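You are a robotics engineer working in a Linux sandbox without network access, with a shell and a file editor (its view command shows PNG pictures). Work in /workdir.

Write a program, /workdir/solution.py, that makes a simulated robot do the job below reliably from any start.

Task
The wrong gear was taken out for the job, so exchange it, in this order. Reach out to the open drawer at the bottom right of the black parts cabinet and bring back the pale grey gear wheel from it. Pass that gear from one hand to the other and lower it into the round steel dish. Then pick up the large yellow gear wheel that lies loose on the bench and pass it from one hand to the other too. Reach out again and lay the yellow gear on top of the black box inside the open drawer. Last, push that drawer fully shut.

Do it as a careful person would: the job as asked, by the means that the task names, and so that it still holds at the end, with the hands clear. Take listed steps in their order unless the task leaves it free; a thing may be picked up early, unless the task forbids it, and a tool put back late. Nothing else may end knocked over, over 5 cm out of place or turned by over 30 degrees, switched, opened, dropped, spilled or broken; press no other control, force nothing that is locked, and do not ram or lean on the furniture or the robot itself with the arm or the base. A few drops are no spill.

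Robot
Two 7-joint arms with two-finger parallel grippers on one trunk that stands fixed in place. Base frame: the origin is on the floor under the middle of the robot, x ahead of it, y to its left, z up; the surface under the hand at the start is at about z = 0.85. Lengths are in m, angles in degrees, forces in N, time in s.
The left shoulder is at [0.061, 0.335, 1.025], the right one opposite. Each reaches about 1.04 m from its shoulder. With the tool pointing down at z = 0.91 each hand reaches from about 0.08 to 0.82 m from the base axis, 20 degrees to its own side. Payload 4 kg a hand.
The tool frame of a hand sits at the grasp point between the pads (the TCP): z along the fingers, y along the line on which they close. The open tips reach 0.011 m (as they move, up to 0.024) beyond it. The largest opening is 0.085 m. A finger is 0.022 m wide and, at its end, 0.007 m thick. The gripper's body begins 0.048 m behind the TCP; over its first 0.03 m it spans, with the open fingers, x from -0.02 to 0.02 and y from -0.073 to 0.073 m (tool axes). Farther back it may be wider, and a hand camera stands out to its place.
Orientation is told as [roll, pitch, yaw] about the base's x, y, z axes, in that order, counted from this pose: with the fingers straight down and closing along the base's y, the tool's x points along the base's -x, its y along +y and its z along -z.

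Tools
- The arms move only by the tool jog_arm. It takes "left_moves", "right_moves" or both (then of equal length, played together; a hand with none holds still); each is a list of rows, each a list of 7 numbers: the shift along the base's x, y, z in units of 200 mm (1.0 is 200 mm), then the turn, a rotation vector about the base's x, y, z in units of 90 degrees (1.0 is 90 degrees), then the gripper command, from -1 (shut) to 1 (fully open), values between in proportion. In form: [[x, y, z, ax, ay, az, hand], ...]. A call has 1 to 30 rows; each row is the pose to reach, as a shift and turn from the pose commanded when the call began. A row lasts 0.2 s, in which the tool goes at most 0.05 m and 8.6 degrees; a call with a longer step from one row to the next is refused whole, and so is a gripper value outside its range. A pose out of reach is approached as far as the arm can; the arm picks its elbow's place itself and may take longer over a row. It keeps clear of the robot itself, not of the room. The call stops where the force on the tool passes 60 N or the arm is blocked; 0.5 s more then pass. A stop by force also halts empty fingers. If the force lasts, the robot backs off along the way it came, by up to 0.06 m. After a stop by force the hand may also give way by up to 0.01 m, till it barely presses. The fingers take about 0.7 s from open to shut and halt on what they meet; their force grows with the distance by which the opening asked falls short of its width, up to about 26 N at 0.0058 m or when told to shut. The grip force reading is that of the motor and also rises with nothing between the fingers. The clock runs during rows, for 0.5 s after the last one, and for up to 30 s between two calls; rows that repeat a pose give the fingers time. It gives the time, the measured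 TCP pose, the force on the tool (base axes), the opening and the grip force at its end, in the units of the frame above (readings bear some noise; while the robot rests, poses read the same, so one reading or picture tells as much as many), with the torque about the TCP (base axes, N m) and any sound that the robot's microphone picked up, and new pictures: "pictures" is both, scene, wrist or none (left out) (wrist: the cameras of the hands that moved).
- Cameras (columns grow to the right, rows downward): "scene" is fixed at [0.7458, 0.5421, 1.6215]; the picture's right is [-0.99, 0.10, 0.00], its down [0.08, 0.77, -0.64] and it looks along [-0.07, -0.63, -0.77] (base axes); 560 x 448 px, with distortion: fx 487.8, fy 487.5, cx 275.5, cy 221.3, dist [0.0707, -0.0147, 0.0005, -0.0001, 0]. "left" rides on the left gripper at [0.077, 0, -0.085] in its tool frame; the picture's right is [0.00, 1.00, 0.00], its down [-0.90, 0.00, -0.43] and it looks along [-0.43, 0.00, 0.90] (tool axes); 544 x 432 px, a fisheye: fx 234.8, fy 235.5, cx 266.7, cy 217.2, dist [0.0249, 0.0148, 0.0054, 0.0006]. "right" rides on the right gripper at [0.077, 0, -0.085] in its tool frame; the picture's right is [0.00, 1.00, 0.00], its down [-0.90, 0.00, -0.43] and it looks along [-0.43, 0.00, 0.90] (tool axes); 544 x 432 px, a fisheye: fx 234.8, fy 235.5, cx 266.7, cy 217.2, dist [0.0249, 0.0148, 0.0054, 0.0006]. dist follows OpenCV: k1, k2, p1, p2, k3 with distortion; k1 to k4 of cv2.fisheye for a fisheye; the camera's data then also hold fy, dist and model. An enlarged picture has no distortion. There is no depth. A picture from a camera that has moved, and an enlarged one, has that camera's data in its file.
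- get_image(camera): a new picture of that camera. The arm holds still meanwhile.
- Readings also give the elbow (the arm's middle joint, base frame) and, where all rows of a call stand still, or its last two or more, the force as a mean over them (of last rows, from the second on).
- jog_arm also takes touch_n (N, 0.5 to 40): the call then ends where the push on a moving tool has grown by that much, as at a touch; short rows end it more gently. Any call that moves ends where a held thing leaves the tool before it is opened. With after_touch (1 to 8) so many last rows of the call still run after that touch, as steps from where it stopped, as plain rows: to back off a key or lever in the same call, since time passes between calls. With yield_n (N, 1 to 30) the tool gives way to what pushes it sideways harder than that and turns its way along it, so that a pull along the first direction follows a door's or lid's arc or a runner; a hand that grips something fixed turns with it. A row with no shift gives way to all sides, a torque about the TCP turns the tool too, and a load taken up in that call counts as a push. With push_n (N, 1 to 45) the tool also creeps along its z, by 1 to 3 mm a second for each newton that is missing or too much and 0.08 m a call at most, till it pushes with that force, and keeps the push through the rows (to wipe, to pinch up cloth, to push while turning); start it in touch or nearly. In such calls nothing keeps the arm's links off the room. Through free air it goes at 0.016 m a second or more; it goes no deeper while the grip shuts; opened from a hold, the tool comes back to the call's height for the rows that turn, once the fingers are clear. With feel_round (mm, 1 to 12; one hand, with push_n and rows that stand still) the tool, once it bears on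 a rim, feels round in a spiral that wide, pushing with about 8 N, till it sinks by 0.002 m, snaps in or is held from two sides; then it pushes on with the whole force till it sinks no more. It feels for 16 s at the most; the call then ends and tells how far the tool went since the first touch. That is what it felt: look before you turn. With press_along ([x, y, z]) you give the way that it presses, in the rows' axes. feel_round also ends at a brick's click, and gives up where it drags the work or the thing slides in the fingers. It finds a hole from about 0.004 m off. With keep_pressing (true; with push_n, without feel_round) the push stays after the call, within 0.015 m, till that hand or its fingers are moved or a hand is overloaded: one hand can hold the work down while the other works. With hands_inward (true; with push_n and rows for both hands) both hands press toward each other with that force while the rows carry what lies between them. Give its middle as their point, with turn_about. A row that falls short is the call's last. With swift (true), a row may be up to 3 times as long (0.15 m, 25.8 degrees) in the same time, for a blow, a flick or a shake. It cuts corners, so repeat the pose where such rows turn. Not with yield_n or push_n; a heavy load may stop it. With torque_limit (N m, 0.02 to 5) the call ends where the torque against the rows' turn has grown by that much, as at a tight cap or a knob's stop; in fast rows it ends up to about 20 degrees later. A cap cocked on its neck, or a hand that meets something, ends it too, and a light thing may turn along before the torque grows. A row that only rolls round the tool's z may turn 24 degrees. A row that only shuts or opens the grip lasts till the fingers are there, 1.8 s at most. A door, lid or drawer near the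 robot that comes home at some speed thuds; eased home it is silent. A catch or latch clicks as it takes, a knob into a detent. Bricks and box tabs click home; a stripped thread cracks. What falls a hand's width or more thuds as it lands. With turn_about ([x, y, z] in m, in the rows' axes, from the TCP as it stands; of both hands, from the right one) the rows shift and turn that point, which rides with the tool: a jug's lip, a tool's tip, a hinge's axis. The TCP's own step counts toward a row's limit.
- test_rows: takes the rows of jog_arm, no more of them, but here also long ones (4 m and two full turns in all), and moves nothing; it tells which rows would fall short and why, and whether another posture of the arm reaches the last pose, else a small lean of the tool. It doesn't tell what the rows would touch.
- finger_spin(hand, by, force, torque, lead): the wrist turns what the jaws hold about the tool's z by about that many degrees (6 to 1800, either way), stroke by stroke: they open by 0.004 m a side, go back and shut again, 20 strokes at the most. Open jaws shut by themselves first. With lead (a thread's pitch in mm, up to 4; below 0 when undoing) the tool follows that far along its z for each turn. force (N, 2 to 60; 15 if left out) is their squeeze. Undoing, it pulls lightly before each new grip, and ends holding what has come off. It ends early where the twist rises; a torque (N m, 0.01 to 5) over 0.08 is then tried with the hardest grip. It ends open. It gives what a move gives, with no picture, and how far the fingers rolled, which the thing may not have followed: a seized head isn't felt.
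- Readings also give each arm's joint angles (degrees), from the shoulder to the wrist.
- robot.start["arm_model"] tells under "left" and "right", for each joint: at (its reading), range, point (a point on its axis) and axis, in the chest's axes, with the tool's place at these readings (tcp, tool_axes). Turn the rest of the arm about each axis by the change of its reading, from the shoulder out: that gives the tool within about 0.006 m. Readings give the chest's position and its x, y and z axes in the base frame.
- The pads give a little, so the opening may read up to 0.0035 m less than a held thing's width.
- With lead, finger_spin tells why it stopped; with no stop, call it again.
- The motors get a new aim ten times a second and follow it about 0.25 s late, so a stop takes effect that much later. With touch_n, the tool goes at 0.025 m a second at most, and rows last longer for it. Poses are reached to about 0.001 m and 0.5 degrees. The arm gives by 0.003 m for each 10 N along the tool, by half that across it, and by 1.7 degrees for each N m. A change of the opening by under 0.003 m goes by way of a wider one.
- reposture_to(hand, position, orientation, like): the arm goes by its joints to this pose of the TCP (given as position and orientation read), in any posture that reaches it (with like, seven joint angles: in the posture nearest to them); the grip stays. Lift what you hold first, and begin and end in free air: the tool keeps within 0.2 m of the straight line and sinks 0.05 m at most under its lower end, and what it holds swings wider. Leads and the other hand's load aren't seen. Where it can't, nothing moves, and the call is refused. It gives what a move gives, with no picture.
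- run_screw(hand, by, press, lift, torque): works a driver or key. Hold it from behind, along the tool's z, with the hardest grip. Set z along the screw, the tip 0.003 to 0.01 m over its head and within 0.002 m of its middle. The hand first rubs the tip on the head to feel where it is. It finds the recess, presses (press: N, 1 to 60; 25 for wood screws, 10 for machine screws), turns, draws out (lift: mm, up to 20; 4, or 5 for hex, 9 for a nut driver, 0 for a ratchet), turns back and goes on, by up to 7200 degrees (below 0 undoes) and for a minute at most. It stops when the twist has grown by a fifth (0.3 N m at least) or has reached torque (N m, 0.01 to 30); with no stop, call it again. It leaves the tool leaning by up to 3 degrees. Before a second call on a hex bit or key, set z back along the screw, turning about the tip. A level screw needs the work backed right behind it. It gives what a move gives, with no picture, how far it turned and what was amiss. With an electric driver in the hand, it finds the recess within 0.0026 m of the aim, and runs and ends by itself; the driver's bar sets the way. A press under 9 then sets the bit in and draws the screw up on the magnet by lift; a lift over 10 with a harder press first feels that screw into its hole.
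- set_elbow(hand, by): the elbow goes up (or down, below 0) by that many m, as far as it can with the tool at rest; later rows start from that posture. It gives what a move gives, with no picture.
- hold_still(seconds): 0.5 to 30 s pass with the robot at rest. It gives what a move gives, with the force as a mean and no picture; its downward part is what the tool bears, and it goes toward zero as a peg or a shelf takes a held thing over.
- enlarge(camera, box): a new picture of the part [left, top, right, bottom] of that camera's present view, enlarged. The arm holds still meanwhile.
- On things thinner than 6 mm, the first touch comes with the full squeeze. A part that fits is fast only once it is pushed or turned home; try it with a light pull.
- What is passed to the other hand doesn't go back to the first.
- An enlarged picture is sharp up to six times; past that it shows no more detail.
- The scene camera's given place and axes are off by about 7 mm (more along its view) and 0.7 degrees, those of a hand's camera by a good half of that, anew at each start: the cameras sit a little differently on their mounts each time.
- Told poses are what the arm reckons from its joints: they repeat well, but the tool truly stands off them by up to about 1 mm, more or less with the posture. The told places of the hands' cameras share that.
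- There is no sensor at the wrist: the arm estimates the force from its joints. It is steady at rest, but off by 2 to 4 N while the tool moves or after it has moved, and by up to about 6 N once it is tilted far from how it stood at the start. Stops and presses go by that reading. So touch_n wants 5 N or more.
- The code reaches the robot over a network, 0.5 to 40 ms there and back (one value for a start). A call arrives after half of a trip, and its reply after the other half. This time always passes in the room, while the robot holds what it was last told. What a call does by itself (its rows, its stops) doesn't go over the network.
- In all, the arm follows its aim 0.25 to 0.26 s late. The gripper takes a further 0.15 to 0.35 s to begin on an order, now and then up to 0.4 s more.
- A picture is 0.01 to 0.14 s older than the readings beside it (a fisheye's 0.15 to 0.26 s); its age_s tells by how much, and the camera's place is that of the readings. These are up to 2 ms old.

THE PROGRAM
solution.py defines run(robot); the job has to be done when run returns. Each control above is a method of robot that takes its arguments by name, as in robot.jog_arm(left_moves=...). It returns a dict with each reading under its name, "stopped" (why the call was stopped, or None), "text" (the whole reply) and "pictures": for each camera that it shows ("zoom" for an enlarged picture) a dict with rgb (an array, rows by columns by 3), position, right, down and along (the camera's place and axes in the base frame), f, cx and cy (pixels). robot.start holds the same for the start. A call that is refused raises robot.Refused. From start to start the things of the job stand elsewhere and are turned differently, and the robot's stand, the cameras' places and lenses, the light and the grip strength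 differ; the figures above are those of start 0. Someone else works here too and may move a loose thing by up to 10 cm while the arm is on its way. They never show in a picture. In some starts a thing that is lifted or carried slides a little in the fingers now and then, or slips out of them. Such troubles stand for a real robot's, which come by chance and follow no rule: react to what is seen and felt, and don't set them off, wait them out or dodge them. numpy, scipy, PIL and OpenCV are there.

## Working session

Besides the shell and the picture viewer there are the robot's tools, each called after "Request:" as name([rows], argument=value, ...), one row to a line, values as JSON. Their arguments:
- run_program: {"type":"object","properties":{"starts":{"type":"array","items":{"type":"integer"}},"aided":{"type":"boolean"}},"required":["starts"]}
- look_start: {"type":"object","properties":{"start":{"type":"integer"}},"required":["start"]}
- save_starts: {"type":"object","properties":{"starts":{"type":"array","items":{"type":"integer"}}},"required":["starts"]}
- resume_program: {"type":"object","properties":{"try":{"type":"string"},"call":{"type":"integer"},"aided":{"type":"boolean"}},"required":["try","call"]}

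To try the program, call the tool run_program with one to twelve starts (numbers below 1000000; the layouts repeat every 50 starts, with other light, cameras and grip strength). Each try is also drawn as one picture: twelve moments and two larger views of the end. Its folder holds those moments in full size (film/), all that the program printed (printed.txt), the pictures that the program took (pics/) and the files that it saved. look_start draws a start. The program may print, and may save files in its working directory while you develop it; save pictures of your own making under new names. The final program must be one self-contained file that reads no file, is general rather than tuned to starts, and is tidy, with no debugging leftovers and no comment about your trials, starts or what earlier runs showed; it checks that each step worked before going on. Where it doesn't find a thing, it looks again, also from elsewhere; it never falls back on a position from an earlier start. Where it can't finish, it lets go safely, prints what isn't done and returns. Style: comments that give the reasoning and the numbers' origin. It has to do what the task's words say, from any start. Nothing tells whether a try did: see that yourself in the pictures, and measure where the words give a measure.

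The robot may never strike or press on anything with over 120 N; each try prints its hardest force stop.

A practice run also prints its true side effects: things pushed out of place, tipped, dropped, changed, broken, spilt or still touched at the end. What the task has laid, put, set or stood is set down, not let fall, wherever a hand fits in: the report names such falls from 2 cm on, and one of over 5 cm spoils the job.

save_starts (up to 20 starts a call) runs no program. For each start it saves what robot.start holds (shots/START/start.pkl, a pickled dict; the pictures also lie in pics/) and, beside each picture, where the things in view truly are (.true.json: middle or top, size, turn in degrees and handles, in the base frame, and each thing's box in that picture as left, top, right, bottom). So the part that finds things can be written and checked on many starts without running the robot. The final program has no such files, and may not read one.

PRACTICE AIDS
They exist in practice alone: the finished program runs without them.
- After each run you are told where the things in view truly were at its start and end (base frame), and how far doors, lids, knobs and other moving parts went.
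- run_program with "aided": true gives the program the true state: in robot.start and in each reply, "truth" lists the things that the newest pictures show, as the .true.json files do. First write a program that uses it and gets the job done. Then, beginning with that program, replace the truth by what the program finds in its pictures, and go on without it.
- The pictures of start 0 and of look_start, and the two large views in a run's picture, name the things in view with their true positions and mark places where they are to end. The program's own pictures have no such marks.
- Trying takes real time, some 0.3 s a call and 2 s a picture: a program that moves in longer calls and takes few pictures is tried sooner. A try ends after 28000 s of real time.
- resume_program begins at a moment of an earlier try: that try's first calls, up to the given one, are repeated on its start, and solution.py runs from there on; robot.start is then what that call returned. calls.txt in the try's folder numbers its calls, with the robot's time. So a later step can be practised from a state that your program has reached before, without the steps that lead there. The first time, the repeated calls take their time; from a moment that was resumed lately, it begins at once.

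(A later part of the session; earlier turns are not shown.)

```bash
cd /workdir && cat build.sh && ./build.sh && wc solution.py && awk 'length>120{print FILENAME": "FNR": "length}' solution.py; python3 -m pyflakes solution.py 2>&1 | head; sed -n 1,330p solution.py
```

```text
#!/bin/bash
cd /workdir; cat dev/p1_base.py dev/p2_vision.py dev/p2b_shapes.py dev/p2c_camera.py dev/p3_plan.py dev/p4_task.py > lib.py
if [ "$1" = dev ]; then cat lib.py dev/p9_log.py > solution.py; else cp lib.py solution.py; fi
python3 -m py_compile solution.py && wc -l solution.py
1332 solution.py
 1332  8358 69047 solution.py
python3.13: No module named pyflakes
"""Exchange two gear wheels between a cabinet drawer, a steel dish and the bench.

Lengths are in m, angles in degrees; poses are 4x4 matrices in the base frame.

Both gears are gripped by the rim. A gear passed between hands that face each
other arrives upside down. That does no harm in the dish, where the hand has to
come straight down, so the grey gear is passed that way. The yellow gear is to
lie hub up as it did before, so the second hand takes it from the side, in the
gear's own plane, and lays it down edge first.
"""
import itertools
from collections import namedtuple

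import cv2
import numpy as np
from scipy import ndimage, optimize, signal
from scipy.spatial.transform import Rotation

# ---------------------------------------------------------------- the things
# Sizes are measured from enlarged pictures and by touch. No place is assumed.

BENCH = 0.85                    # height of the bench top, from the robot's description
# disc: the thickness without the hub. tints: limits on how much yellower than its surroundings
# it looks; under any light pale grey comes to 0.13 at most, yellow to 0.2 at least.
Gear = namedtuple("Gear", "name diameter disc teeth tints")
GREY = Gear("grey gear", 0.0478, 0.007, 33, (-np.inf, 0.3))
YELLOW = Gear("yellow gear", 0.0337, 0.006, 23, (0.12, np.inf))
HUB_HEIGHT, HUB_RADIUS, BORE_RADIUS = 0.004, 0.0045, 0.0015     # the hub is on one side only
DISH_RIM, DISH_RIM_RADIUS = BENCH + 0.035, 0.051
DISH_FLOOR, DISH_FLOOR_RADIUS = BENCH + 0.004, 0.043
BOX_TOP, BOX_DEPTH, BOX_WIDTH = BENCH + 0.048, 0.056, 0.092
# The drawer's frame sits in the middle of the box's top, with x into the cabinet.
DRAWER_FRONT, DRAWER_TRAVEL = -0.041, 0.115
DRAWER_SOLIDS = [               # (low corner, high corner) in that frame, each drawn down into the bench
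    ((-0.056, -0.060, -0.1), (-0.040, 0.060, 0.021)),       # front wall with its lip
    ((-0.043, -0.062, -0.1), (0.075, -0.054, 0.021)),       # side walls
    ((-0.043, 0.054, -0.1), (0.075, 0.062, 0.021)),
    ((-0.043, -0.062, -0.1), (0.075, 0.062, -0.024)),       # floor
    ((0.060, -0.080, -0.1), (0.250, 0.450, 0.400)),         # cabinet, with the other drawers' lips
]

# ----------------------------------------------------------------- the robot

SIDE = {"left": 1, "right": -1}
FULL_OPEN = 0.085
PAD_HALF = 0.011                # half the width of a finger
LENS = (0.077, 0.0, -0.085)     # a hand's camera in the tool frame
WRIST_BACK = 0.3095             # wrist centre behind the TCP, from the arm model
EASY_REACH, FULL_REACH = 0.700, 0.733   # shoulder to wrist; a straight arm spans 0.735
FINGER_PLAY = 0.012             # opening beyond a gear's diameter: four times the error of a sighting each side
HOVER = 0.10                    # height over the work at which long moves begin and end
CLOSE = 0.04                    # height for the last look: just above the dish's rim and the drawer's walls
UP = np.array([0.0, 0.0, 1.0])
TOOL_DOWN = np.diag([-1.0, 1.0, -1.0])  # tool axes at a told orientation of zero


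class Trouble(Exception):
    """A step can't be done."""


class Lost(Trouble):
    """A gear isn't where it should be, which a fresh look and another go may mend."""


# ------------------------------------------------------------------ geometry

def unit(vector):
    return vector / np.linalg.norm(vector, axis=-1, keepdims=True)


def turn(axis, degrees):
    return Rotation.from_rotvec(np.radians(degrees) * np.asarray(axis, float)).as_matrix()


def turn_between(first, second):
    """Rotation vector (radians, base axes) from one pose's axes to another's."""
    return Rotation.from_matrix(second[:3, :3] @ first[:3, :3].T).as_rotvec()


def frame(place=(0, 0, 0), axes=np.eye(3)):
    pose = np.eye(4)
    pose[:3, :3], pose[:3, 3] = axes, place
    return pose


def shifted(pose, by):
    return frame(pose[:3, 3] + by, pose[:3, :3])


def into(pose, points):
    """Points given in a frame, expressed in the frame's parent."""
    return np.asarray(points, float) @ pose[:3, :3].T + pose[:3, 3]


def apart(first, second):
    """Distance between two places, seen from above."""
    return float(np.linalg.norm(np.asarray(first)[:2] - np.asarray(second)[:2]))


def slant(direction):
    """Degrees between a direction and straight up."""
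    return np.degrees(np.arccos(np.clip(direction[2], -1, 1)))


def tool_axes(heading, lean):
    """Fingers pointing down and `lean` degrees towards `heading`, pads upright.

    The camera is then on the upper side, where it looks down on the work and
    stays clear of the bench.
    """
    return turn(UP, heading) @ turn([0, 1, 0], -lean) @ np.diag([1.0, -1.0, -1.0])


def tip_reach(opening):
    """How far the fingertips stand beyond the TCP.

    The fingers swing on 57.5 mm links, which gives the stated 0.011 when open
    and 0.024 when shut.
    """
    return np.sqrt(0.0575 ** 2 - (opening / 2 - 0.0055) ** 2) - 0.033


def hand_points(opening):
    """Points over the outer edges of a hand (tool frame), for clearance checks."""
    tip, inner = tip_reach(opening), opening / 2
    edges = []
    for x, y in itertools.product((-1, 1), repeat=2):
        edges += [(np.multiply(a, (x, y, 1)), np.multiply(b, (x, y, 1))) for a, b in (
            ((PAD_HALF, inner, tip), (PAD_HALF, inner, tip - 0.038)),               # pad
            ((PAD_HALF, inner + 0.008, tip), (PAD_HALF, inner + 0.008, tip - 0.033)),
            ((PAD_HALF, inner + 0.008, tip), (0.0, inner + 0.008, tip)),
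            ((0.0135, inner + 0.008, tip - 0.033), (0.0135, inner + 0.031, tip - 0.047)),
            ((0.0135, inner + 0.031, tip - 0.047), (0.0135, 0.070, -0.075)),        # outer links
            ((0.0195, inner + 0.014, tip - 0.039), (0.0195, 0.020, -0.078)),        # inner link
            ((0.0195, inner + 0.002, tip - 0.039), (0.0195, 0.007, -0.078)),
            ((0.046, 0.0, -0.078), (0.046, 0.0, -WRIST_BACK)),                      # wrist
            ((0.033, 0.033, -0.078), (0.033, 0.033, -WRIST_BACK)),
            ((0.0, 0.046, -0.078), (0.0, 0.046, -WRIST_BACK)))]
    for y in (-0.02, 0.02):
        edges += [((-0.055, y, -0.075), (-0.055, y, -0.115)),                       # block
                  ((0.090, y, -0.072), (0.103, y, -0.100)),                         # camera
                  ((0.090, y, -0.072), (0.046, y, -0.090)),
                  ((0.085, 2 * y, -0.135), (0.085, 2 * y, -0.165))]                 # wrist's housing
    return np.vstack([np.linspace(a, b, 9) for a, b in edges])


# -------------------------------------------------------------------- motion

class Arm:
    """One arm: its kinematics, its readings and its moves."""

    def __init__(self, robot, name, readings):
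        self.robot, self.name, self.readings = robot, name, readings
        self.side = SIDE[name]
        model = robot.start["arm_model"][name]
        self.chest = frame(readings["chest position"], np.array(readings["chest axes"]).T)
        self.zero, self.limits = np.array(model["at"]), np.array(model["range"])
        self.axes, self.pivots = unit(np.array(model["axis"])), np.array(model["point"])
        self.tcp = frame(model["tcp"], Rotation.from_matrix(np.array(model["tool_axes"]).T).as_matrix())
        self.shoulder = into(self.chest, self.pivots[1])
        self.aim = self.pose            # the commanded pose, from which rows count
        self.opening = FULL_OPEN        # the commanded opening
        self.holding = None             # the Gear in its fingers
        self.hold = None                # the grip on it

    @property
    def pose(self):
        told = Rotation.from_euler("xyz", self.readings[self.name + "_orientation"], degrees=True)
        return frame(self.readings[self.name + "_position"], told.as_matrix() @ TOOL_DOWN)

    @property
    def width(self):
        return self.readings[self.name + "_grip_width"]

    @property
    def joints(self):
        return np.array(self.readings[self.name + "_joint angles"])

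    def stretch(self, pose):
        """Distance from the shoulder to the wrist for this tool pose."""
        return np.linalg.norm(pose[:3, 3] - WRIST_BACK * pose[:3, 2] - self.shoulder)

    def forward(self, joints):
        """Tool pose, and every joint's point and axis."""
        chain, points, axes = self.chest, [], []
        turns = Rotation.from_rotvec(self.axes * np.radians(joints - self.zero)[:, None]).as_matrix()
        for axis, pivot, turned in zip(self.axes, self.pivots, turns):
            points.append(into(chain, pivot))
            axes.append(chain[:3, :3] @ axis)
            chain = chain @ frame(pivot - turned @ pivot, turned)
        return chain @ self.tcp, np.array(points), np.array(axes)

    def posture(self, pose):
        """Joint angles for a pose, or None if there are none.

        Always the same family: elbow up and 30 degrees outwards, shoulder and
        wrist bent forwards. Left to itself the arm drifts towards its joint
        limits over a series of large turns.
        """
        if self.stretch(pose) > FULL_REACH:
            return None
        line = unit(pose[:3, 3] - WRIST_BACK * pose[:3, 2] - self.shoulder)
        across = turn(line, -30 * self.side) @ unit(np.cross(UP, line))
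        joints = np.array([-20.0, 30, -30, 80, 0, 70, 0])
        for _ in range(80):
            now, points, axes = self.forward(joints)
            # 0.3 m per radian weighs turns against shifts.
            error = np.r_[pose[:3, 3] - now[:3, 3], 0.3 * turn_between(now, pose),
                          (self.shoulder - points[3]) @ across]
            if np.linalg.norm(error[:6]) < 5e-4 and abs(error[6]) < 0.02:
                break
            swing = np.cross(axes, points[3] - points) @ across * (np.arange(7) < 3)
            slopes = np.vstack([np.cross(axes, now[:3, 3] - points).T, 0.3 * axes.T, swing])
            step = np.degrees(np.linalg.solve(slopes.T @ slopes + 1e-5 * np.eye(7), slopes.T @ error))
            joints += step * min(1.0, 20 / np.abs(step).max())
            joints[3] = np.clip(joints[3], *self.limits[3])
            for bend in (1, 5):         # a joint bent backwards has a twin that is bent forwards
                if joints[bend] < 0:
                    joints[bend - 1:bend + 2] += 180, -2 * joints[bend], 180
            joints = (joints + 180) % 360 - 180
        else:
            return None
        return joints if self.slack(joints) > 0 else None

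    def slack(self, joints):
        """Degrees left to the nearest joint limit."""
        return min((joints - self.limits[:, 0]).min(), (self.limits[:, 1] - joints).min())

    def note(self, reply):
        """Keep the readings of a reply; says whether the call ran to its end."""
        self.readings.update(reply)
        if reply["stopped"]:
            self.aim = self.pose
        if self.holding and not self.spans(self.holding):
            gear, self.holding = self.holding, None
            raise Lost(f"the {gear.name} slipped from the {self.name} hand")
        return not reply["stopped"]

    def spans(self, gear):
        """Whether the fingers stand as on this gear's rim; the pads give by up to 3.5 mm."""
        return -0.006 < self.width - gear.diameter < 0.003

    def wait(self, seconds=0.5):
        self.note(self.robot.hold_still(seconds=seconds))

    def jog(self, goal, step=0.035, **options):
        """Go straight to a pose in rows of `step`; says whether it got through unstopped."""
        begin, turned = self.aim, turn_between(self.aim, goal)
        way = goal[:3, 3] - begin[:3, 3]
        count = int(max(np.linalg.norm(way) / step, np.degrees(np.linalg.norm(turned)) / 7)) + 1
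        for done in range(0, count, 25):
            shares = np.arange(1, min(25, count - done) + 1) / count
            rows = [[*(way * share / 0.2), *(turned * share / (np.pi / 2)), 2 * self.opening / FULL_OPEN - 1]
                    for share in shares]
            self.aim = frame(self.aim[:3, 3] + way * shares[-1],
                             Rotation.from_rotvec(turned * shares[-1]).as_matrix() @ self.aim[:3, :3])
            if not self.note(self.robot.jog_arm(**{self.name + "_moves": np.array(rows).tolist()}, **options)):
                return False
        return True

    def go(self, goal, step=0.035):
        """A straight move through free air, checked for having arrived."""
        for _ in range(2):              # a gear that slides in the fingers may end a call early
            self.jog(goal, step)
            if np.linalg.norm(self.pose[:3, 3] - goal[:3, 3]) < 0.006:
                return
            self.aim = self.pose
        raise Trouble(f"the {self.name} hand didn't get to {goal[:3, 3].round(3)}")

    def settle(self, goal):
        """Take out the millimetre that joint friction leaves after a move."""
        miss = goal[:3, 3] - self.pose[:3, 3]
        if np.linalg.norm(miss) > 0.0007:
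            self.jog(shifted(self.aim, miss))

    def grip(self, opening):
        self.opening = float(np.clip(opening, 0, FULL_OPEN))
        self.jog(self.aim)

    def travel(self, goal, depth=0):
        """A long move by the joints, which ends in the posture of `posture`.

        Joint moves bow away from the straight line. One that would bow by over
        3 cm, or turn a joint by nearly half a turn, is split at its middle.
        """
        joints = self.posture(goal)
        if joints is None:
            raise Trouble(f"the {self.name} hand can't reach {goal[:3, 3].round(3)}")
        middle = self.forward((self.joints + joints) / 2)[0]
        straight = frame((self.pose[:3, 3] + goal[:3, 3]) / 2, middle[:3, :3])
        bow = np.linalg.norm(middle[:3, 3] - straight[:3, 3])
        sweep = np.abs(joints - self.joints).max()
        if (bow > 0.03 or sweep > 150) and depth < 3 and self.posture(straight) is not None:
            self.travel(straight, depth + 1)
            self.travel(goal, depth + 1)
            return
        told = Rotation.from_matrix(goal[:3, :3] @ TOOL_DOWN).as_euler("xyz", degrees=True)
        try:
            reply = self.robot.reposture_to(hand=self.name, position=goal[:3, 3].tolist(),
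                                            orientation=told.tolist(), like=joints.tolist())
        except self.robot.Refused:
            self.go(goal)
            return
        self.aim = goal
        if not self.note(reply):
            self.go(goal)


# ------------------------------------------------------------------ pictures
# Things are found by their outlines alone, whichever side of an edge is the
# brighter, since the light, the shadows and the steel's reflections all vary.
# An outline is an array of (point, direction along the edge) pairs.

def edge_field(image, blur):
    """Per pixel: the edge's direction as a complex number of doubled angle, and its strength.

    Doubling the angle makes dark-to-bright and bright-to-dark alike. The number
    nears size 1 on a clear edge and fades where the slope is mere grain.
    """
    smooth = cv2.GaussianBlur(image.astype(np.float32), (0, 0), blur)
    slope = (cv2.Sobel(smooth, cv2.CV_32F, 1, 0) + 1j * cv2.Sobel(smooth, cv2.CV_32F, 0, 1)) / 8
    energy = (np.abs(slope) ** 2).sum(axis=2)
    grain = 4 * np.median(energy[image.any(axis=2)]) + 0.1 if image.any() else 1.0
    return -(slope ** 2).sum(axis=2) / (energy + grain), np.sqrt(energy)


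class View:
    """A picture with the camera that took it."""

    def __init__(self, picture, pose=None):
```

```bash
cd /workdir && sed -n 330,780p solution.py
```

```text
    def __init__(self, picture, pose=None):
        self.rgb = picture["rgb"]
        self.focal = np.array([picture["f"], picture.get("fy", picture["f"])])
        self.centre = np.array([picture["cx"], picture["cy"]])
        self.model, self.dist = picture.get("model"), picture.get("dist")
        axes = np.column_stack([picture["right"], picture["down"], picture["along"]])
        self.pose = frame(picture["position"], axes) if pose is None else pose
        self.size = np.array(self.rgb.shape[1::-1])
        self.free = np.ones(self.rgb.shape[:2], np.uint8)     # 0 where the camera's own hand is in the way
        self.fields = {}

    def project(self, points):
        """Pixels of points in the base frame; far outside for what lies behind the lens."""
        local = (np.asarray(points) - self.pose[:3, 3]) @ self.pose[:3, :3]
        flat = local[..., :2] / np.maximum(local[..., 2:], 1e-4)
        radius = np.linalg.norm(flat, axis=-1, keepdims=True) + 1e-9
        if self.model == "fisheye":
            angle = np.arctan(radius)
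            flat = flat / radius * angle * np.polyval([*self.dist[::-1], 1], angle ** 2)
        elif self.model:                # the tangential terms come to under half a pixel
            flat = flat * np.polyval([self.dist[1], self.dist[0], 1], np.minimum(radius, 1) ** 2)
        return flat * self.focal + self.centre

    def hide(self, points):
        """Leave out the part of the picture that a solid with these corners covers."""
        cv2.fillConvexPoly(self.free, cv2.convexHull(self.project(points).astype(np.int32)), 0)

    def sees(self, points):
        return ndimage.map_coordinates(self.free, self.project(points).T[::-1], order=0).T > 0

    def rectified(self, plane, half, pixel):
        """The picture as it falls on a plane, `half` (x, y) each way from its origin.

        Also gives the base-frame point of each new pixel.
        """
        x, y = (np.arange(-int(h / pixel), int(h / pixel) + 1) * pixel for h in np.broadcast_to(half, 2))
        points = into(plane, np.stack([*np.meshgrid(x, y), np.zeros((len(y), len(x)))], axis=-1))
        pixels = np.clip(self.project(points), -9, 9999).astype(np.float32)
        coarser = pixel * self.focal[0] / np.linalg.norm(plane[:3, 3] - self.pose[:3, 3])
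        source = cv2.GaussianBlur(self.rgb.astype(np.float32), (0, 0), 0.1 + 0.4 * coarser)
        return cv2.remap(source, pixels, None, cv2.INTER_LINEAR), points

    def matches(self, plane, half, pixel, outlines):
        """How well each flat outline fits (0 to 1) at each place of a plane, and those places."""
        margin = max(np.abs(outline[:, 0]).max() for outline in outlines) + 2 * pixel
        image, points = self.rectified(plane, np.add(half, margin), pixel)
        field = edge_field(image, 1.0)[0] * ndimage.minimum_filter(self.sees(points), 7)
        reach, scores = int(margin / pixel), []
        for outline in outlines:
            kernel = np.zeros((2 * reach + 1,) * 2, np.complex64)
            column, row = np.round(outline[:, 0, :2].T / pixel).astype(int) + reach
            np.add.at(kernel, (row, column), (outline[:, 1, 0] + 1j * outline[:, 1, 1]) ** 2 / len(outline))
            scores.append(signal.correlate(field, kernel, "valid", "fft").real)
        return np.array(scores), points[reach:-reach, reach:-reach]

    def support(self, outline, blur, sharpen=0.0):
        """Per point of an outline in the base frame: how well an edge agrees with it.

        With `sharpen` the edge's strength counts too, which gives the sum a
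        narrow peak.
        """
        if (blur, sharpen) not in self.fields:
            field, strength = edge_field(self.rgb, blur)
            self.fields[blur, sharpen] = field * strength ** sharpen * self.free
        pixels = self.project(outline[:, 0])
        along = self.project(outline[:, 0] + 1e-4 * outline[:, 1]) - pixels
        seen = ndimage.map_coordinates(self.fields[blur, sharpen], pixels.T[::-1], order=1)
        return (seen * np.exp(-2j * np.arctan2(along[:, 1], along[:, 0]))).real

    def fit(self, outline_at, steps, blurs=(2.0, 1.0)):
        """The parameters, from zero on, at which an outline lies best on the picture's edges."""
        best = np.zeros(len(steps))
        for blur in blurs:
            best = optimize.minimize(
                lambda trial: -self.support(outline_at(trial * steps), blur, 0.5).mean(), best,
                method="Nelder-Mead", options={"xatol": 0.03, "fatol": 1, "maxfev": 500,
                                               "initial_simplex": best + np.eye(len(steps) + 1, len(steps), -1)}).x
        return best * steps


def peaks(score, points, spacing, count):
    """The best `count` local maxima of a score map, as (score, place)."""
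    rows, columns = np.nonzero((score == ndimage.maximum_filter(score, spacing)) & (score > 0.05))
    order = np.argsort(-score[rows, columns])[:count]
    return [(score[rows[k], columns[k]], points[rows[k], columns[k]]) for k in order]


def placed(pose, outline):
    return np.stack([into(pose, outline[:, 0]), outline[:, 1] @ pose[:3, :3].T], axis=1)


def line(start, end, count):
    points = np.linspace(start, end, count)
    return np.stack([points, np.tile(unit(points[-1] - points[0]), (count, 1))], axis=1)


def ring(radius, height=0.0, count=120):
    angles = np.arange(count) * 2 * np.pi / count
    cos, sin, zero = np.cos(angles), np.sin(angles), np.zeros(count)
    return np.stack([np.c_[radius * cos, radius * sin, zero + height], np.c_[-sin, cos, zero]], axis=1)


def finger_outline(opening):
    """The edges of both fingertips that a hand's camera sees against the background (tool frame)."""
    tip, inner = tip_reach(opening), opening / 2
    # The corners are rounded, so the top edge stands 0.8 mm short both ways.
    one = np.vstack([line((0.0102, inner + 0.0015, tip - 0.0008), (0.0102, inner + 0.0065, tip - 0.0008), 16),
                     line((0.007, inner, tip), (-0.006, inner, tip), 12),
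                     line((-PAD_HALF, inner, tip - 0.006), (-PAD_HALF, inner, tip - 0.022), 12)])
    return np.vstack([one, one * (1, -1, 1)])


def teeth(gear):
    """The toothed edge of one face. A tooth is 2 mm high; its tip is a third of the pitch wide."""
    outer, pitch = gear.diameter / 2, 2 * np.pi / gear.teeth
    root, tip = (radius * np.array([np.cos(share * pitch), np.sin(share * pitch), 0])
                 for radius, share in ((outer - 0.002, 0.43), (outer, 0.16)))
    flank = line(root, tip, 5)[1:-1]
    tooth = np.vstack([flank, flank * (1, -1, 1), line(tip, tip * (1, -1, 1), 3)[1:2]])
    return np.vstack([placed(frame(axes=turn(UP, 360 * k / gear.teeth)), tooth) for k in range(gear.teeth)])


def box_outline():
    x, y = BOX_DEPTH / 2, BOX_WIDTH / 2
    half = np.vstack([line((x, -y, 0), (x, y, 0), 60), line((-x, y, 0), (x, y, 0), 40)])
    return np.vstack([half, half * (-1, -1, 1)])


# A thing's looks, with the origin in the middle of its top, `height` over its foot. rough: the
# outline for a whole picture. top, foot, marks: those for an enlarged one, tried at the angles
# in `turns` on a grid of `pixel`. sure: the least support that counts as a find; it lies midway
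# between what the thing itself gets and what shadows and other round things get.
Shape = namedtuple("Shape", "name height rough top foot marks turns pixel sure tints", defaults=[(-np.inf, np.inf)])
EDGE_ON = 0.35                  # sine of 20 degrees: seen flatter than that, any two lines pass for a gear
NOTHING = np.zeros((0, 2, 3))
HUB = np.vstack([ring(HUB_RADIUS, HUB_HEIGHT, 30), ring(BORE_RADIUS, HUB_HEIGHT, 30)])
DISH = Shape("steel dish", DISH_RIM - DISH_FLOOR, ring(DISH_RIM_RADIUS), ring(DISH_RIM_RADIUS, count=240),
             ring(DISH_FLOOR_RADIUS, DISH_FLOOR - DISH_RIM), NOTHING, [0], 0.0006, 0.62)
BOX = Shape("black box", 0.0, box_outline(), box_outline(), NOTHING, NOTHING, range(-12, 13, 2), 0.0008, 0.5)
SHAPE_OF = {gear: Shape(gear.name, gear.disc, ring(gear.diameter / 2 - 0.001), teeth(gear),
                        placed(frame(-gear.disc * UP), teeth(gear)), HUB,
                        np.arange(6) * 60 / gear.teeth, 0.0003, 0.38, gear.tints) for gear in (GREY, YELLOW)}


def showing(shape, eye):
    """The edges of a shape that show from a point in its own frame."""
    near = unit(shape.foot[:, 0, :2]) @ unit(eye[:2]) > 0.4
    return np.vstack([shape.top, shape.foot[near], shape.marks])


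def pinpoint(view, shape, planes, spread, tilting=False):
    """(support, pose) of a shape whose top lies about in one of these planes, within `spread` of its origin."""
    tried = []
    for plane in planes:
        eye = into(np.linalg.inv(plane), view.pose[:3, 3])
        if unit(eye)[2] < EDGE_ON:
            continue
        outlines = [placed(frame(axes=turn(UP, angle)), showing(shape, eye @ turn(UP, angle)))
                    for angle in shape.turns]
        for outline in outlines:        # cast along the line of sight on to the plane
            outline[:, 0] = eye + (outline[:, 0] - eye) * eye[2] / (eye[2] - outline[:, :1, 2])
        scores, points = view.matches(plane, spread, shape.pixel, outlines)
        best, row, column = np.unravel_index(scores.argmax(), scores.shape)
        tried.append((scores.max(), frame(points[row, column], plane[:3, :3] @ turn(UP, shape.turns[best]))))
    if not tried:
        return 0.0, None
    rough = max(tried, key=lambda entry: entry[0])[1]
    eye = into(np.linalg.inv(rough), view.pose[:3, 3])
    outline = showing(shape, eye)

    def pose(change):       # sideways, along the line of sight, about its own axis, and two tilts
        tilt = Rotation.from_rotvec(np.radians([*change[4:], 0])).as_matrix() if tilting else np.eye(3)
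        return rough @ frame(change[2] * eye + (*change[:2], 0), tilt @ turn(UP, change[3]))

    steps = (0.0004, 0.0004, 0.006, 0.7) + (3, 3) * tilting
    change = view.fit(lambda trial: placed(pose(trial), outline), steps)
    found = pose(change)
    if abs(change[2]) > 0.12 or unit(view.pose[:3, 3] - found[:3, 3]) @ found[:3, 2] < EDGE_ON:
        return 0.0, None                # the outline has shrunk or flattened on to some other edge
    top = placed(found, shape.top)      # what is hidden doesn't count against it, up to a half
    return view.support(top, 1.0).sum() / max(view.sees(top[:, 0]).sum(), len(top) / 2), found


def face_height(shape, axes):
    """How high the middle of a thing's top is over the surface on which its lowest edge rests."""
    return np.abs(shape.top[:, 0]).max() * np.linalg.norm(axes[:2, 2]) + shape.height * axes[2, 2]


def pinpoint_tilted(view, shape, spot, spread):
    """(support, pose) of a gear that stands on its rim or leans on something, within `spread` of a spot.

    A plain disc of all tilts gives three separate places, since the gear's
    shadow is an oval too. The teeth decide among them. Upright comes first: on
    bare bench no other tilt lasts, and an oval alone leaves two tilts open.
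    """
    eye = view.pose[:3, 3]
    middle = spot + 0.015 * UP
    facing = frame(middle, Rotation.align_vectors([eye - middle], [UP])[0].as_matrix())
    tilts = [turn(UP, heading) @ turn([0, 1, 0], tilt) for tilt in range(5, 91, 5)
             for heading in np.arange(0, 360, 5 / np.sin(np.radians(tilt)))]
    tilts = [axes for axes in tilts if axes[:, 2] @ facing[:3, 2] > EDGE_ON]
    nearness = [(eye[2] - middle[2]) / (eye[2] - spot[2] - face_height(shape, axes)) for axes in tilts]
    disc = shape._replace(top=shape.rough, foot=placed(frame(-shape.height * UP), shape.rough), marks=NOTHING)
    ovals = [placed(frame(axes=facing[:3, :3].T @ axes), showing(disc, facing[:3, 2] @ axes)) * (1, 1, 0)
             for axes in tilts]
    scores, points = view.matches(facing, spread, 0.0008, [
        np.stack([oval[:, 0] * scale, unit(oval[:, 1])], axis=1) for oval, scale in zip(ovals, nearness)])
    fits = []
    for _, centre in peaks(scores.max(axis=0), points, 25, 3):
        close = np.linalg.norm(points - centre, axis=-1) < 0.008
        upright = [k for k, axes in enumerate(tilts) if axes[2, 2] < 0.01]
        for group, bonus in ((upright, 0.1), (np.argsort(-scores[:, close].max(axis=1))[:35], 0.0)):
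            planes = [frame(eye + (points[close][scores[k, close].argmax()] - eye) / nearness[k], tilts[k])
                      for k in group]
            fits.append((bonus, *pinpoint(view, shape, planes, 0.006, tilting=True)))
    return max(fits, key=lambda fit: fit[0] + fit[1], default=(0.0, 0.0, None))[1:]


def yellowness(image):
    return (image[..., :2].min(axis=-1) - image[..., 2]) / (image.max(axis=-1) + 10)


def tint(view, points):
    """How much yellower these points look than the picture as a whole, which carries the colour cast."""
    everywhere = yellowness(view.rgb.astype(float))
    there = ndimage.map_coordinates(everywhere, view.project(points).T[::-1], order=0)
    return np.median(there) - np.median(everywhere[view.rgb.any(axis=2)])


# ------------------------------------------------------------------- cameras

# place: the spot on the surface under the thing; top: the pose of its top face.
# For a gear also: which side is up, the gap under its disc, and whether it lies other than flat.
Sighting = namedtuple("Sighting", "place top hub_up gap tilted", defaults=(None, True, 0.0, False))


class Camera:
    """The scene camera, or the one on an arm's hand."""

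    def __init__(self, robot, layout, arm=None):
        self.robot, self.layout, self.arm = robot, layout, arm
        self.name = arm.name if arm else "scene"
        self.optics = robot.start["pictures"][self.name]
        self.lens = np.linalg.inv(self.carrier()) @ View(self.optics).pose

    def carrier(self):
        return self.arm.pose if self.arm else np.eye(4)

    def whole(self):
        if self.arm:
            self.arm.wait()             # a picture may be a quarter of a second older than the readings
        return View(self.robot.get_image(camera=self.name)["pictures"][self.name], self.carrier() @ self.lens)

    def enlarged(self, place, radius):
        """An enlarged view of what lies within `radius` of a place; None if that is out of sight."""
        if self.arm:
            self.arm.wait()
        whole = View(self.optics, self.carrier() @ self.lens)
        if not whole.sees([place])[0]:
            return None
        pixels = whole.project(place + ring(radius)[:, 0] @ whole.pose[:3, :3].T)
        half = np.clip(np.ptp(pixels, axis=0).max() / 2, 36, 130)   # under 36 it gains no detail
        corner = np.clip(whole.project(place) - half, 0, whole.size - 2 * half)
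        reply = self.robot.enlarge(camera=self.name, box=[int(edge) for edge in (*corner, *(corner + 2 * half))])
        return View(reply["pictures"]["zoom"], whole.pose)

    def past_the_hand(self, view):
        """Hide the fingers, and the gear between them, in a view."""
        if self.arm:
            tool, tip = self.arm.pose, tip_reach(self.arm.width)
            points = hand_points(self.arm.width)
            for side, (near, far) in itertools.product((1, -1), ((0.0, 0.039), (0.03, 0.085))):
                part = (points[:, 1] * side > 0) & (near <= tip - points[:, 2]) & (tip - points[:, 2] <= far)
                view.hide(into(tool, points[part]))
            if self.arm.holding:
                disc = ring(self.arm.holding.diameter / 2 + 0.002)[:, 0] @ view.pose[:3, :3].T
                view.hide(into(tool, (0, 0, tip - 0.008)) + disc)
        return view

    def calibrate(self):
        """Correct the lens's told place by where the open fingertips appear; says whether that worked."""
        view = self.enlarged(self.arm.pose[:3, 3], 0.062)
        fingers = placed(self.arm.pose, finger_outline(self.arm.width))

        def outline(shift):
            return fingers - [view.pose[:3, :3] @ shift, np.zeros(3)]

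        grid = np.arange(-0.012, 0.0121, 0.001)         # three times the stated error
        rough = np.array(max(itertools.product(grid, grid, grid[::3]),
                             key=lambda shift: view.support(outline(shift), 2.0, 0.5).mean()))
        shift = rough + view.fit(lambda more: outline(rough + more), (0.0005, 0.0005, 0.001))
        if view.support(outline(shift), 1.0).mean() < 0.85:
            return False
        self.lens = self.lens @ frame(shift)
        return True

    def align(self, seen, true):
        """Turn the record of a fixed camera so that what it saw at one place comes to lie at another."""
        rays = unit(np.array([seen, true]) - self.lens[:3, 3])
        self.lens[:3, :3] = Rotation.from_rotvec(np.cross(*rays)).as_matrix() @ self.lens[:3, :3]

    def inspect(self, shape, near, spread, any_tilt=False):
        """A Sighting of the shape if it stands within `spread` of a place, or None."""
        top, spread = near + shape.height * UP, spread + 0.015 * any_tilt     # a tilted gear stands higher
        view = self.enlarged(top, np.abs(shape.top[:, 0]).max() + spread)
        if view is None:
            return None
        self.past_the_hand(view)
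        if any_tilt:
            support, pose = pinpoint_tilted(view, shape, near, spread)
        else:
            support, pose = pinpoint(view, shape, [frame(top)], spread)
        if support < shape.sure - 0.08 * (any_tilt or not self.arm):    # aslant or from afar, teeth show less well
            return None
        if not shape.tints[0] < tint(view, into(pose, 0.65 * shape.rough[:, 0])) < shape.tints[1]:
            return None                 # both gears have the same teeth
        hub_up = len(shape.marks) == 0 or view.support(placed(pose, shape.marks), 1.0).mean() > 0.18
        tilted, height = slant(pose[:3, 2]) > 11, face_height(shape, pose[:3, :3])
        # A size tells the distance to a few percent, the level on which a thing stands does better.
        ray = pose[:3, 3] - view.pose[:3, 3]
        _, miss, gap = min((abs(miss), miss, gap) for level in self.layout.levels(shape, pose[:3, 3])
                           for gap in ([0.0] if hub_up or tilted else [0.0, HUB_HEIGHT])
                           for miss in [level + gap + height - pose[2, 3]])
        if abs(miss) < 0.003 + 0.03 * np.linalg.norm(ray):
            pose = shifted(pose, ray * miss / ray[2])
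        elif shape is DISH or shape is BOX or pose[2, 3] - height < BENCH:
            return None                 # a shadow or a likeness; only a gear may lie higher, on something else
        return Sighting(pose[:3, 3] - (gap + height) * UP, pose, hub_up, gap, tilted)

    def first_of(self, shape, places, any_tilt=False):
        """The first Sighting at any of these rough places, or None."""
        return next(filter(None, (self.inspect(shape, place, 0.04, any_tilt) for place in places)), None)

    def search(self, shape):
        """A Sighting of the shape anywhere in reach, or None."""
        if shape is BOX:                # other dark oblongs would pass for it, but it can't leave its drawer
            return self.inspect(BOX, self.layout.drawer[:3, 3], 0.06)
        view, guesses = self.past_the_hand(self.whole()), []
        for level in self.layout.levels(shape):
            area = frame([0.6, 0, level + shape.height]), (0.45, 0.7), 0.002
            scores, points = view.matches(*area, [shape.rough])
            score = scores[0]
            if shape is SHAPE_OF[YELLOW]:       # yellower than its surroundings, whatever the colour cast
                tint = cv2.resize(yellowness(view.rectified(*area)[0]), score.shape[::-1])
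                score = score + 3 * (cv2.GaussianBlur(tint, (0, 0), 3) - cv2.GaussianBlur(tint, (0, 0), 15))
            guesses += peaks(score, points, 15, 6)
        guesses.sort(key=lambda entry: -entry[0])
        return self.first_of(shape, [top - shape.height * UP for _, top in guesses])

    def changes(self, before):
        """The places on the bench that differ most from an earlier view."""
        area = frame([0.6, 0, BENCH + 0.015]), (0.45, 0.7), 0.002
        (old, points), (new, _) = before.rectified(*area), self.whole().rectified(*area)
        change = np.log((new + 20) / (old + 20))
        change -= cv2.GaussianBlur(change, (0, 0), 20)      # takes out the light and broad shadows
        score = cv2.GaussianBlur(np.abs(change).max(axis=2), (0, 0), 6)
        return [place - 0.015 * UP for _, place in peaks(score / score.max(), points, 21, 8)]

    def measure_hold(self):
        """Bring the arm's record of its grip up to date: a gear can slide and turn between the pads."""
        gear, hold = self.arm.holding, self.arm.hold
        shape, face = SHAPE_OF[gear], frame(gear.disc / 2 * UP)
        view = self.enlarged(into(self.arm.pose, hold[:3, 3]), gear.diameter / 2 + 0.022)
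        tool = self.arm.pose
        for skews in ((0,), (-7, 7)):   # the pads mostly set it square, so askew comes second
            moves = [frame(lift * UP, turn([0, 1, 0], tilt) @ turn([1, 0, 0], skew)) for skew in skews
                     for lift in np.arange(-0.008, 0.009, 0.004) for tilt in range(-36, 37, 6)]
            support, pose = pinpoint(view, shape, [tool @ hold @ move @ face for move in moves], 0.016, tilting=True)
            if support > shape.sure:
                seen = np.linalg.inv(tool) @ pose @ np.linalg.inv(face)
                ahead = unit(np.cross(hold[:3, 1], seen[:3, 2]))
                self.arm.hold = frame(seen[:3, 3], np.column_stack([ahead, np.cross(seen[:3, 2], ahead), seen[:3, 2]]))
                return


# --------------------------------------------------------------------- grips
# A grip is the gear's pose in the tool frame. The gear's own frame sits in the
# middle of its disc, with z out of the face that the hand's camera sees and y
# along the line on which the fingers close.

def tip_grip(gear, lean, beyond=0.0):
    """The grip on a level gear of a leaning hand whose pads reach `beyond` below the disc.

    The rim meets the pads in the middle of the corner that dips into the disc's height.
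    """
    angle, depth = np.radians(lean), gear.disc / 2 + beyond
    ahead = min(depth / max(np.tan(angle), 1e-6), 2 * PAD_HALF * np.cos(angle))
    axes = tool_axes(0, lean).T
    corner = np.array([-PAD_HALF, 0, tip_reach(gear.diameter)])
    return frame(corner + axes @ [(ahead - depth * np.tan(angle)) / 2, 0, depth], axes)


def side_grip(gear):
    """The grip of a hand that lies in the gear's plane, its tips 9 mm past the middle."""
    return frame([0, 0, tip_reach(gear.diameter) - 0.009], tool_axes(0, 90).T)


def resting(gear, grip, axes, spot):
    """The tool pose at which the gear, or a fingertip, meets the surface at `spot`.

    A tilted gear swings down about its lowest edge when let go, which is allowed for.
    """
    centre, normal = axes @ grip[:3, 3], axes @ grip[:3, 2]
    slope, radius = np.linalg.norm(normal[:2]), gear.diameter / 2
    lowest = min(centre[2] - radius * slope - gear.disc / 2 * abs(normal[2]),
                 axes[2, 2] * tip_reach(gear.diameter) - abs(axes[2, 0]) * PAD_HALF)
    swing = normal[:2] * (radius * slope / (1 + abs(normal[2])) + gear.disc / 2)
    return frame(spot + np.r_[swing - centre[:2], -lowest], axes)


def raised(pose, height):
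    return shifted(pose, height * UP)


# ------------------------------------------------------------------ planning

Stance = namedtuple("Stance", "cost pose grip lean")


class Layout:
    """Where the drawer and the dish are, and how a hand best stands among them."""

    def __init__(self):
        self.drawer = None              # the drawer's frame
        self.dish = None                # the middle of the dish's floor

    def levels(self, shape, place=None):
        """The heights at which a thing's foot can be."""
        if shape is DISH or shape is BOX:
            return [DISH_FLOOR if shape is DISH else BOX_TOP]
        in_dish = place is not None and self.dish is not None and apart(place, self.dish) < DISH_RIM_RADIUS
        return [DISH_FLOOR if in_dish else BENCH, BOX_TOP]

    def clearance(self, points):
        """The least gap between these points and the drawer, the cabinet or the dish's wall.

        Inside a solid it is the depth under its top, below zero.
        """
        local, gaps = into(np.linalg.inv(self.drawer), points), []
        for low, high in DRAWER_SOLIDS:
            distance = np.linalg.norm(local - np.clip(local, low, high), axis=1)
            gaps.append(np.where(distance > 0, distance, local[:, 2] - high[2]))
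        wall = np.interp(points[:, 2], (DISH_FLOOR, DISH_RIM), (DISH_FLOOR_RADIUS, DISH_RIM_RADIUS))
        gaps.append(np.hypot(np.linalg.norm(points[:, :2] - self.dish[:2], axis=1) - wall,
                             np.maximum(points[:, 2] - DISH_RIM, 0)))
        return np.min(gaps)

    def hovering(self, pose):
        """Above a working pose and 7 cm back, from where the camera sees the work past the fingers.

        At the drawer it is 12 cm, so that a held gear hangs over bare bench and not over the lip.
```

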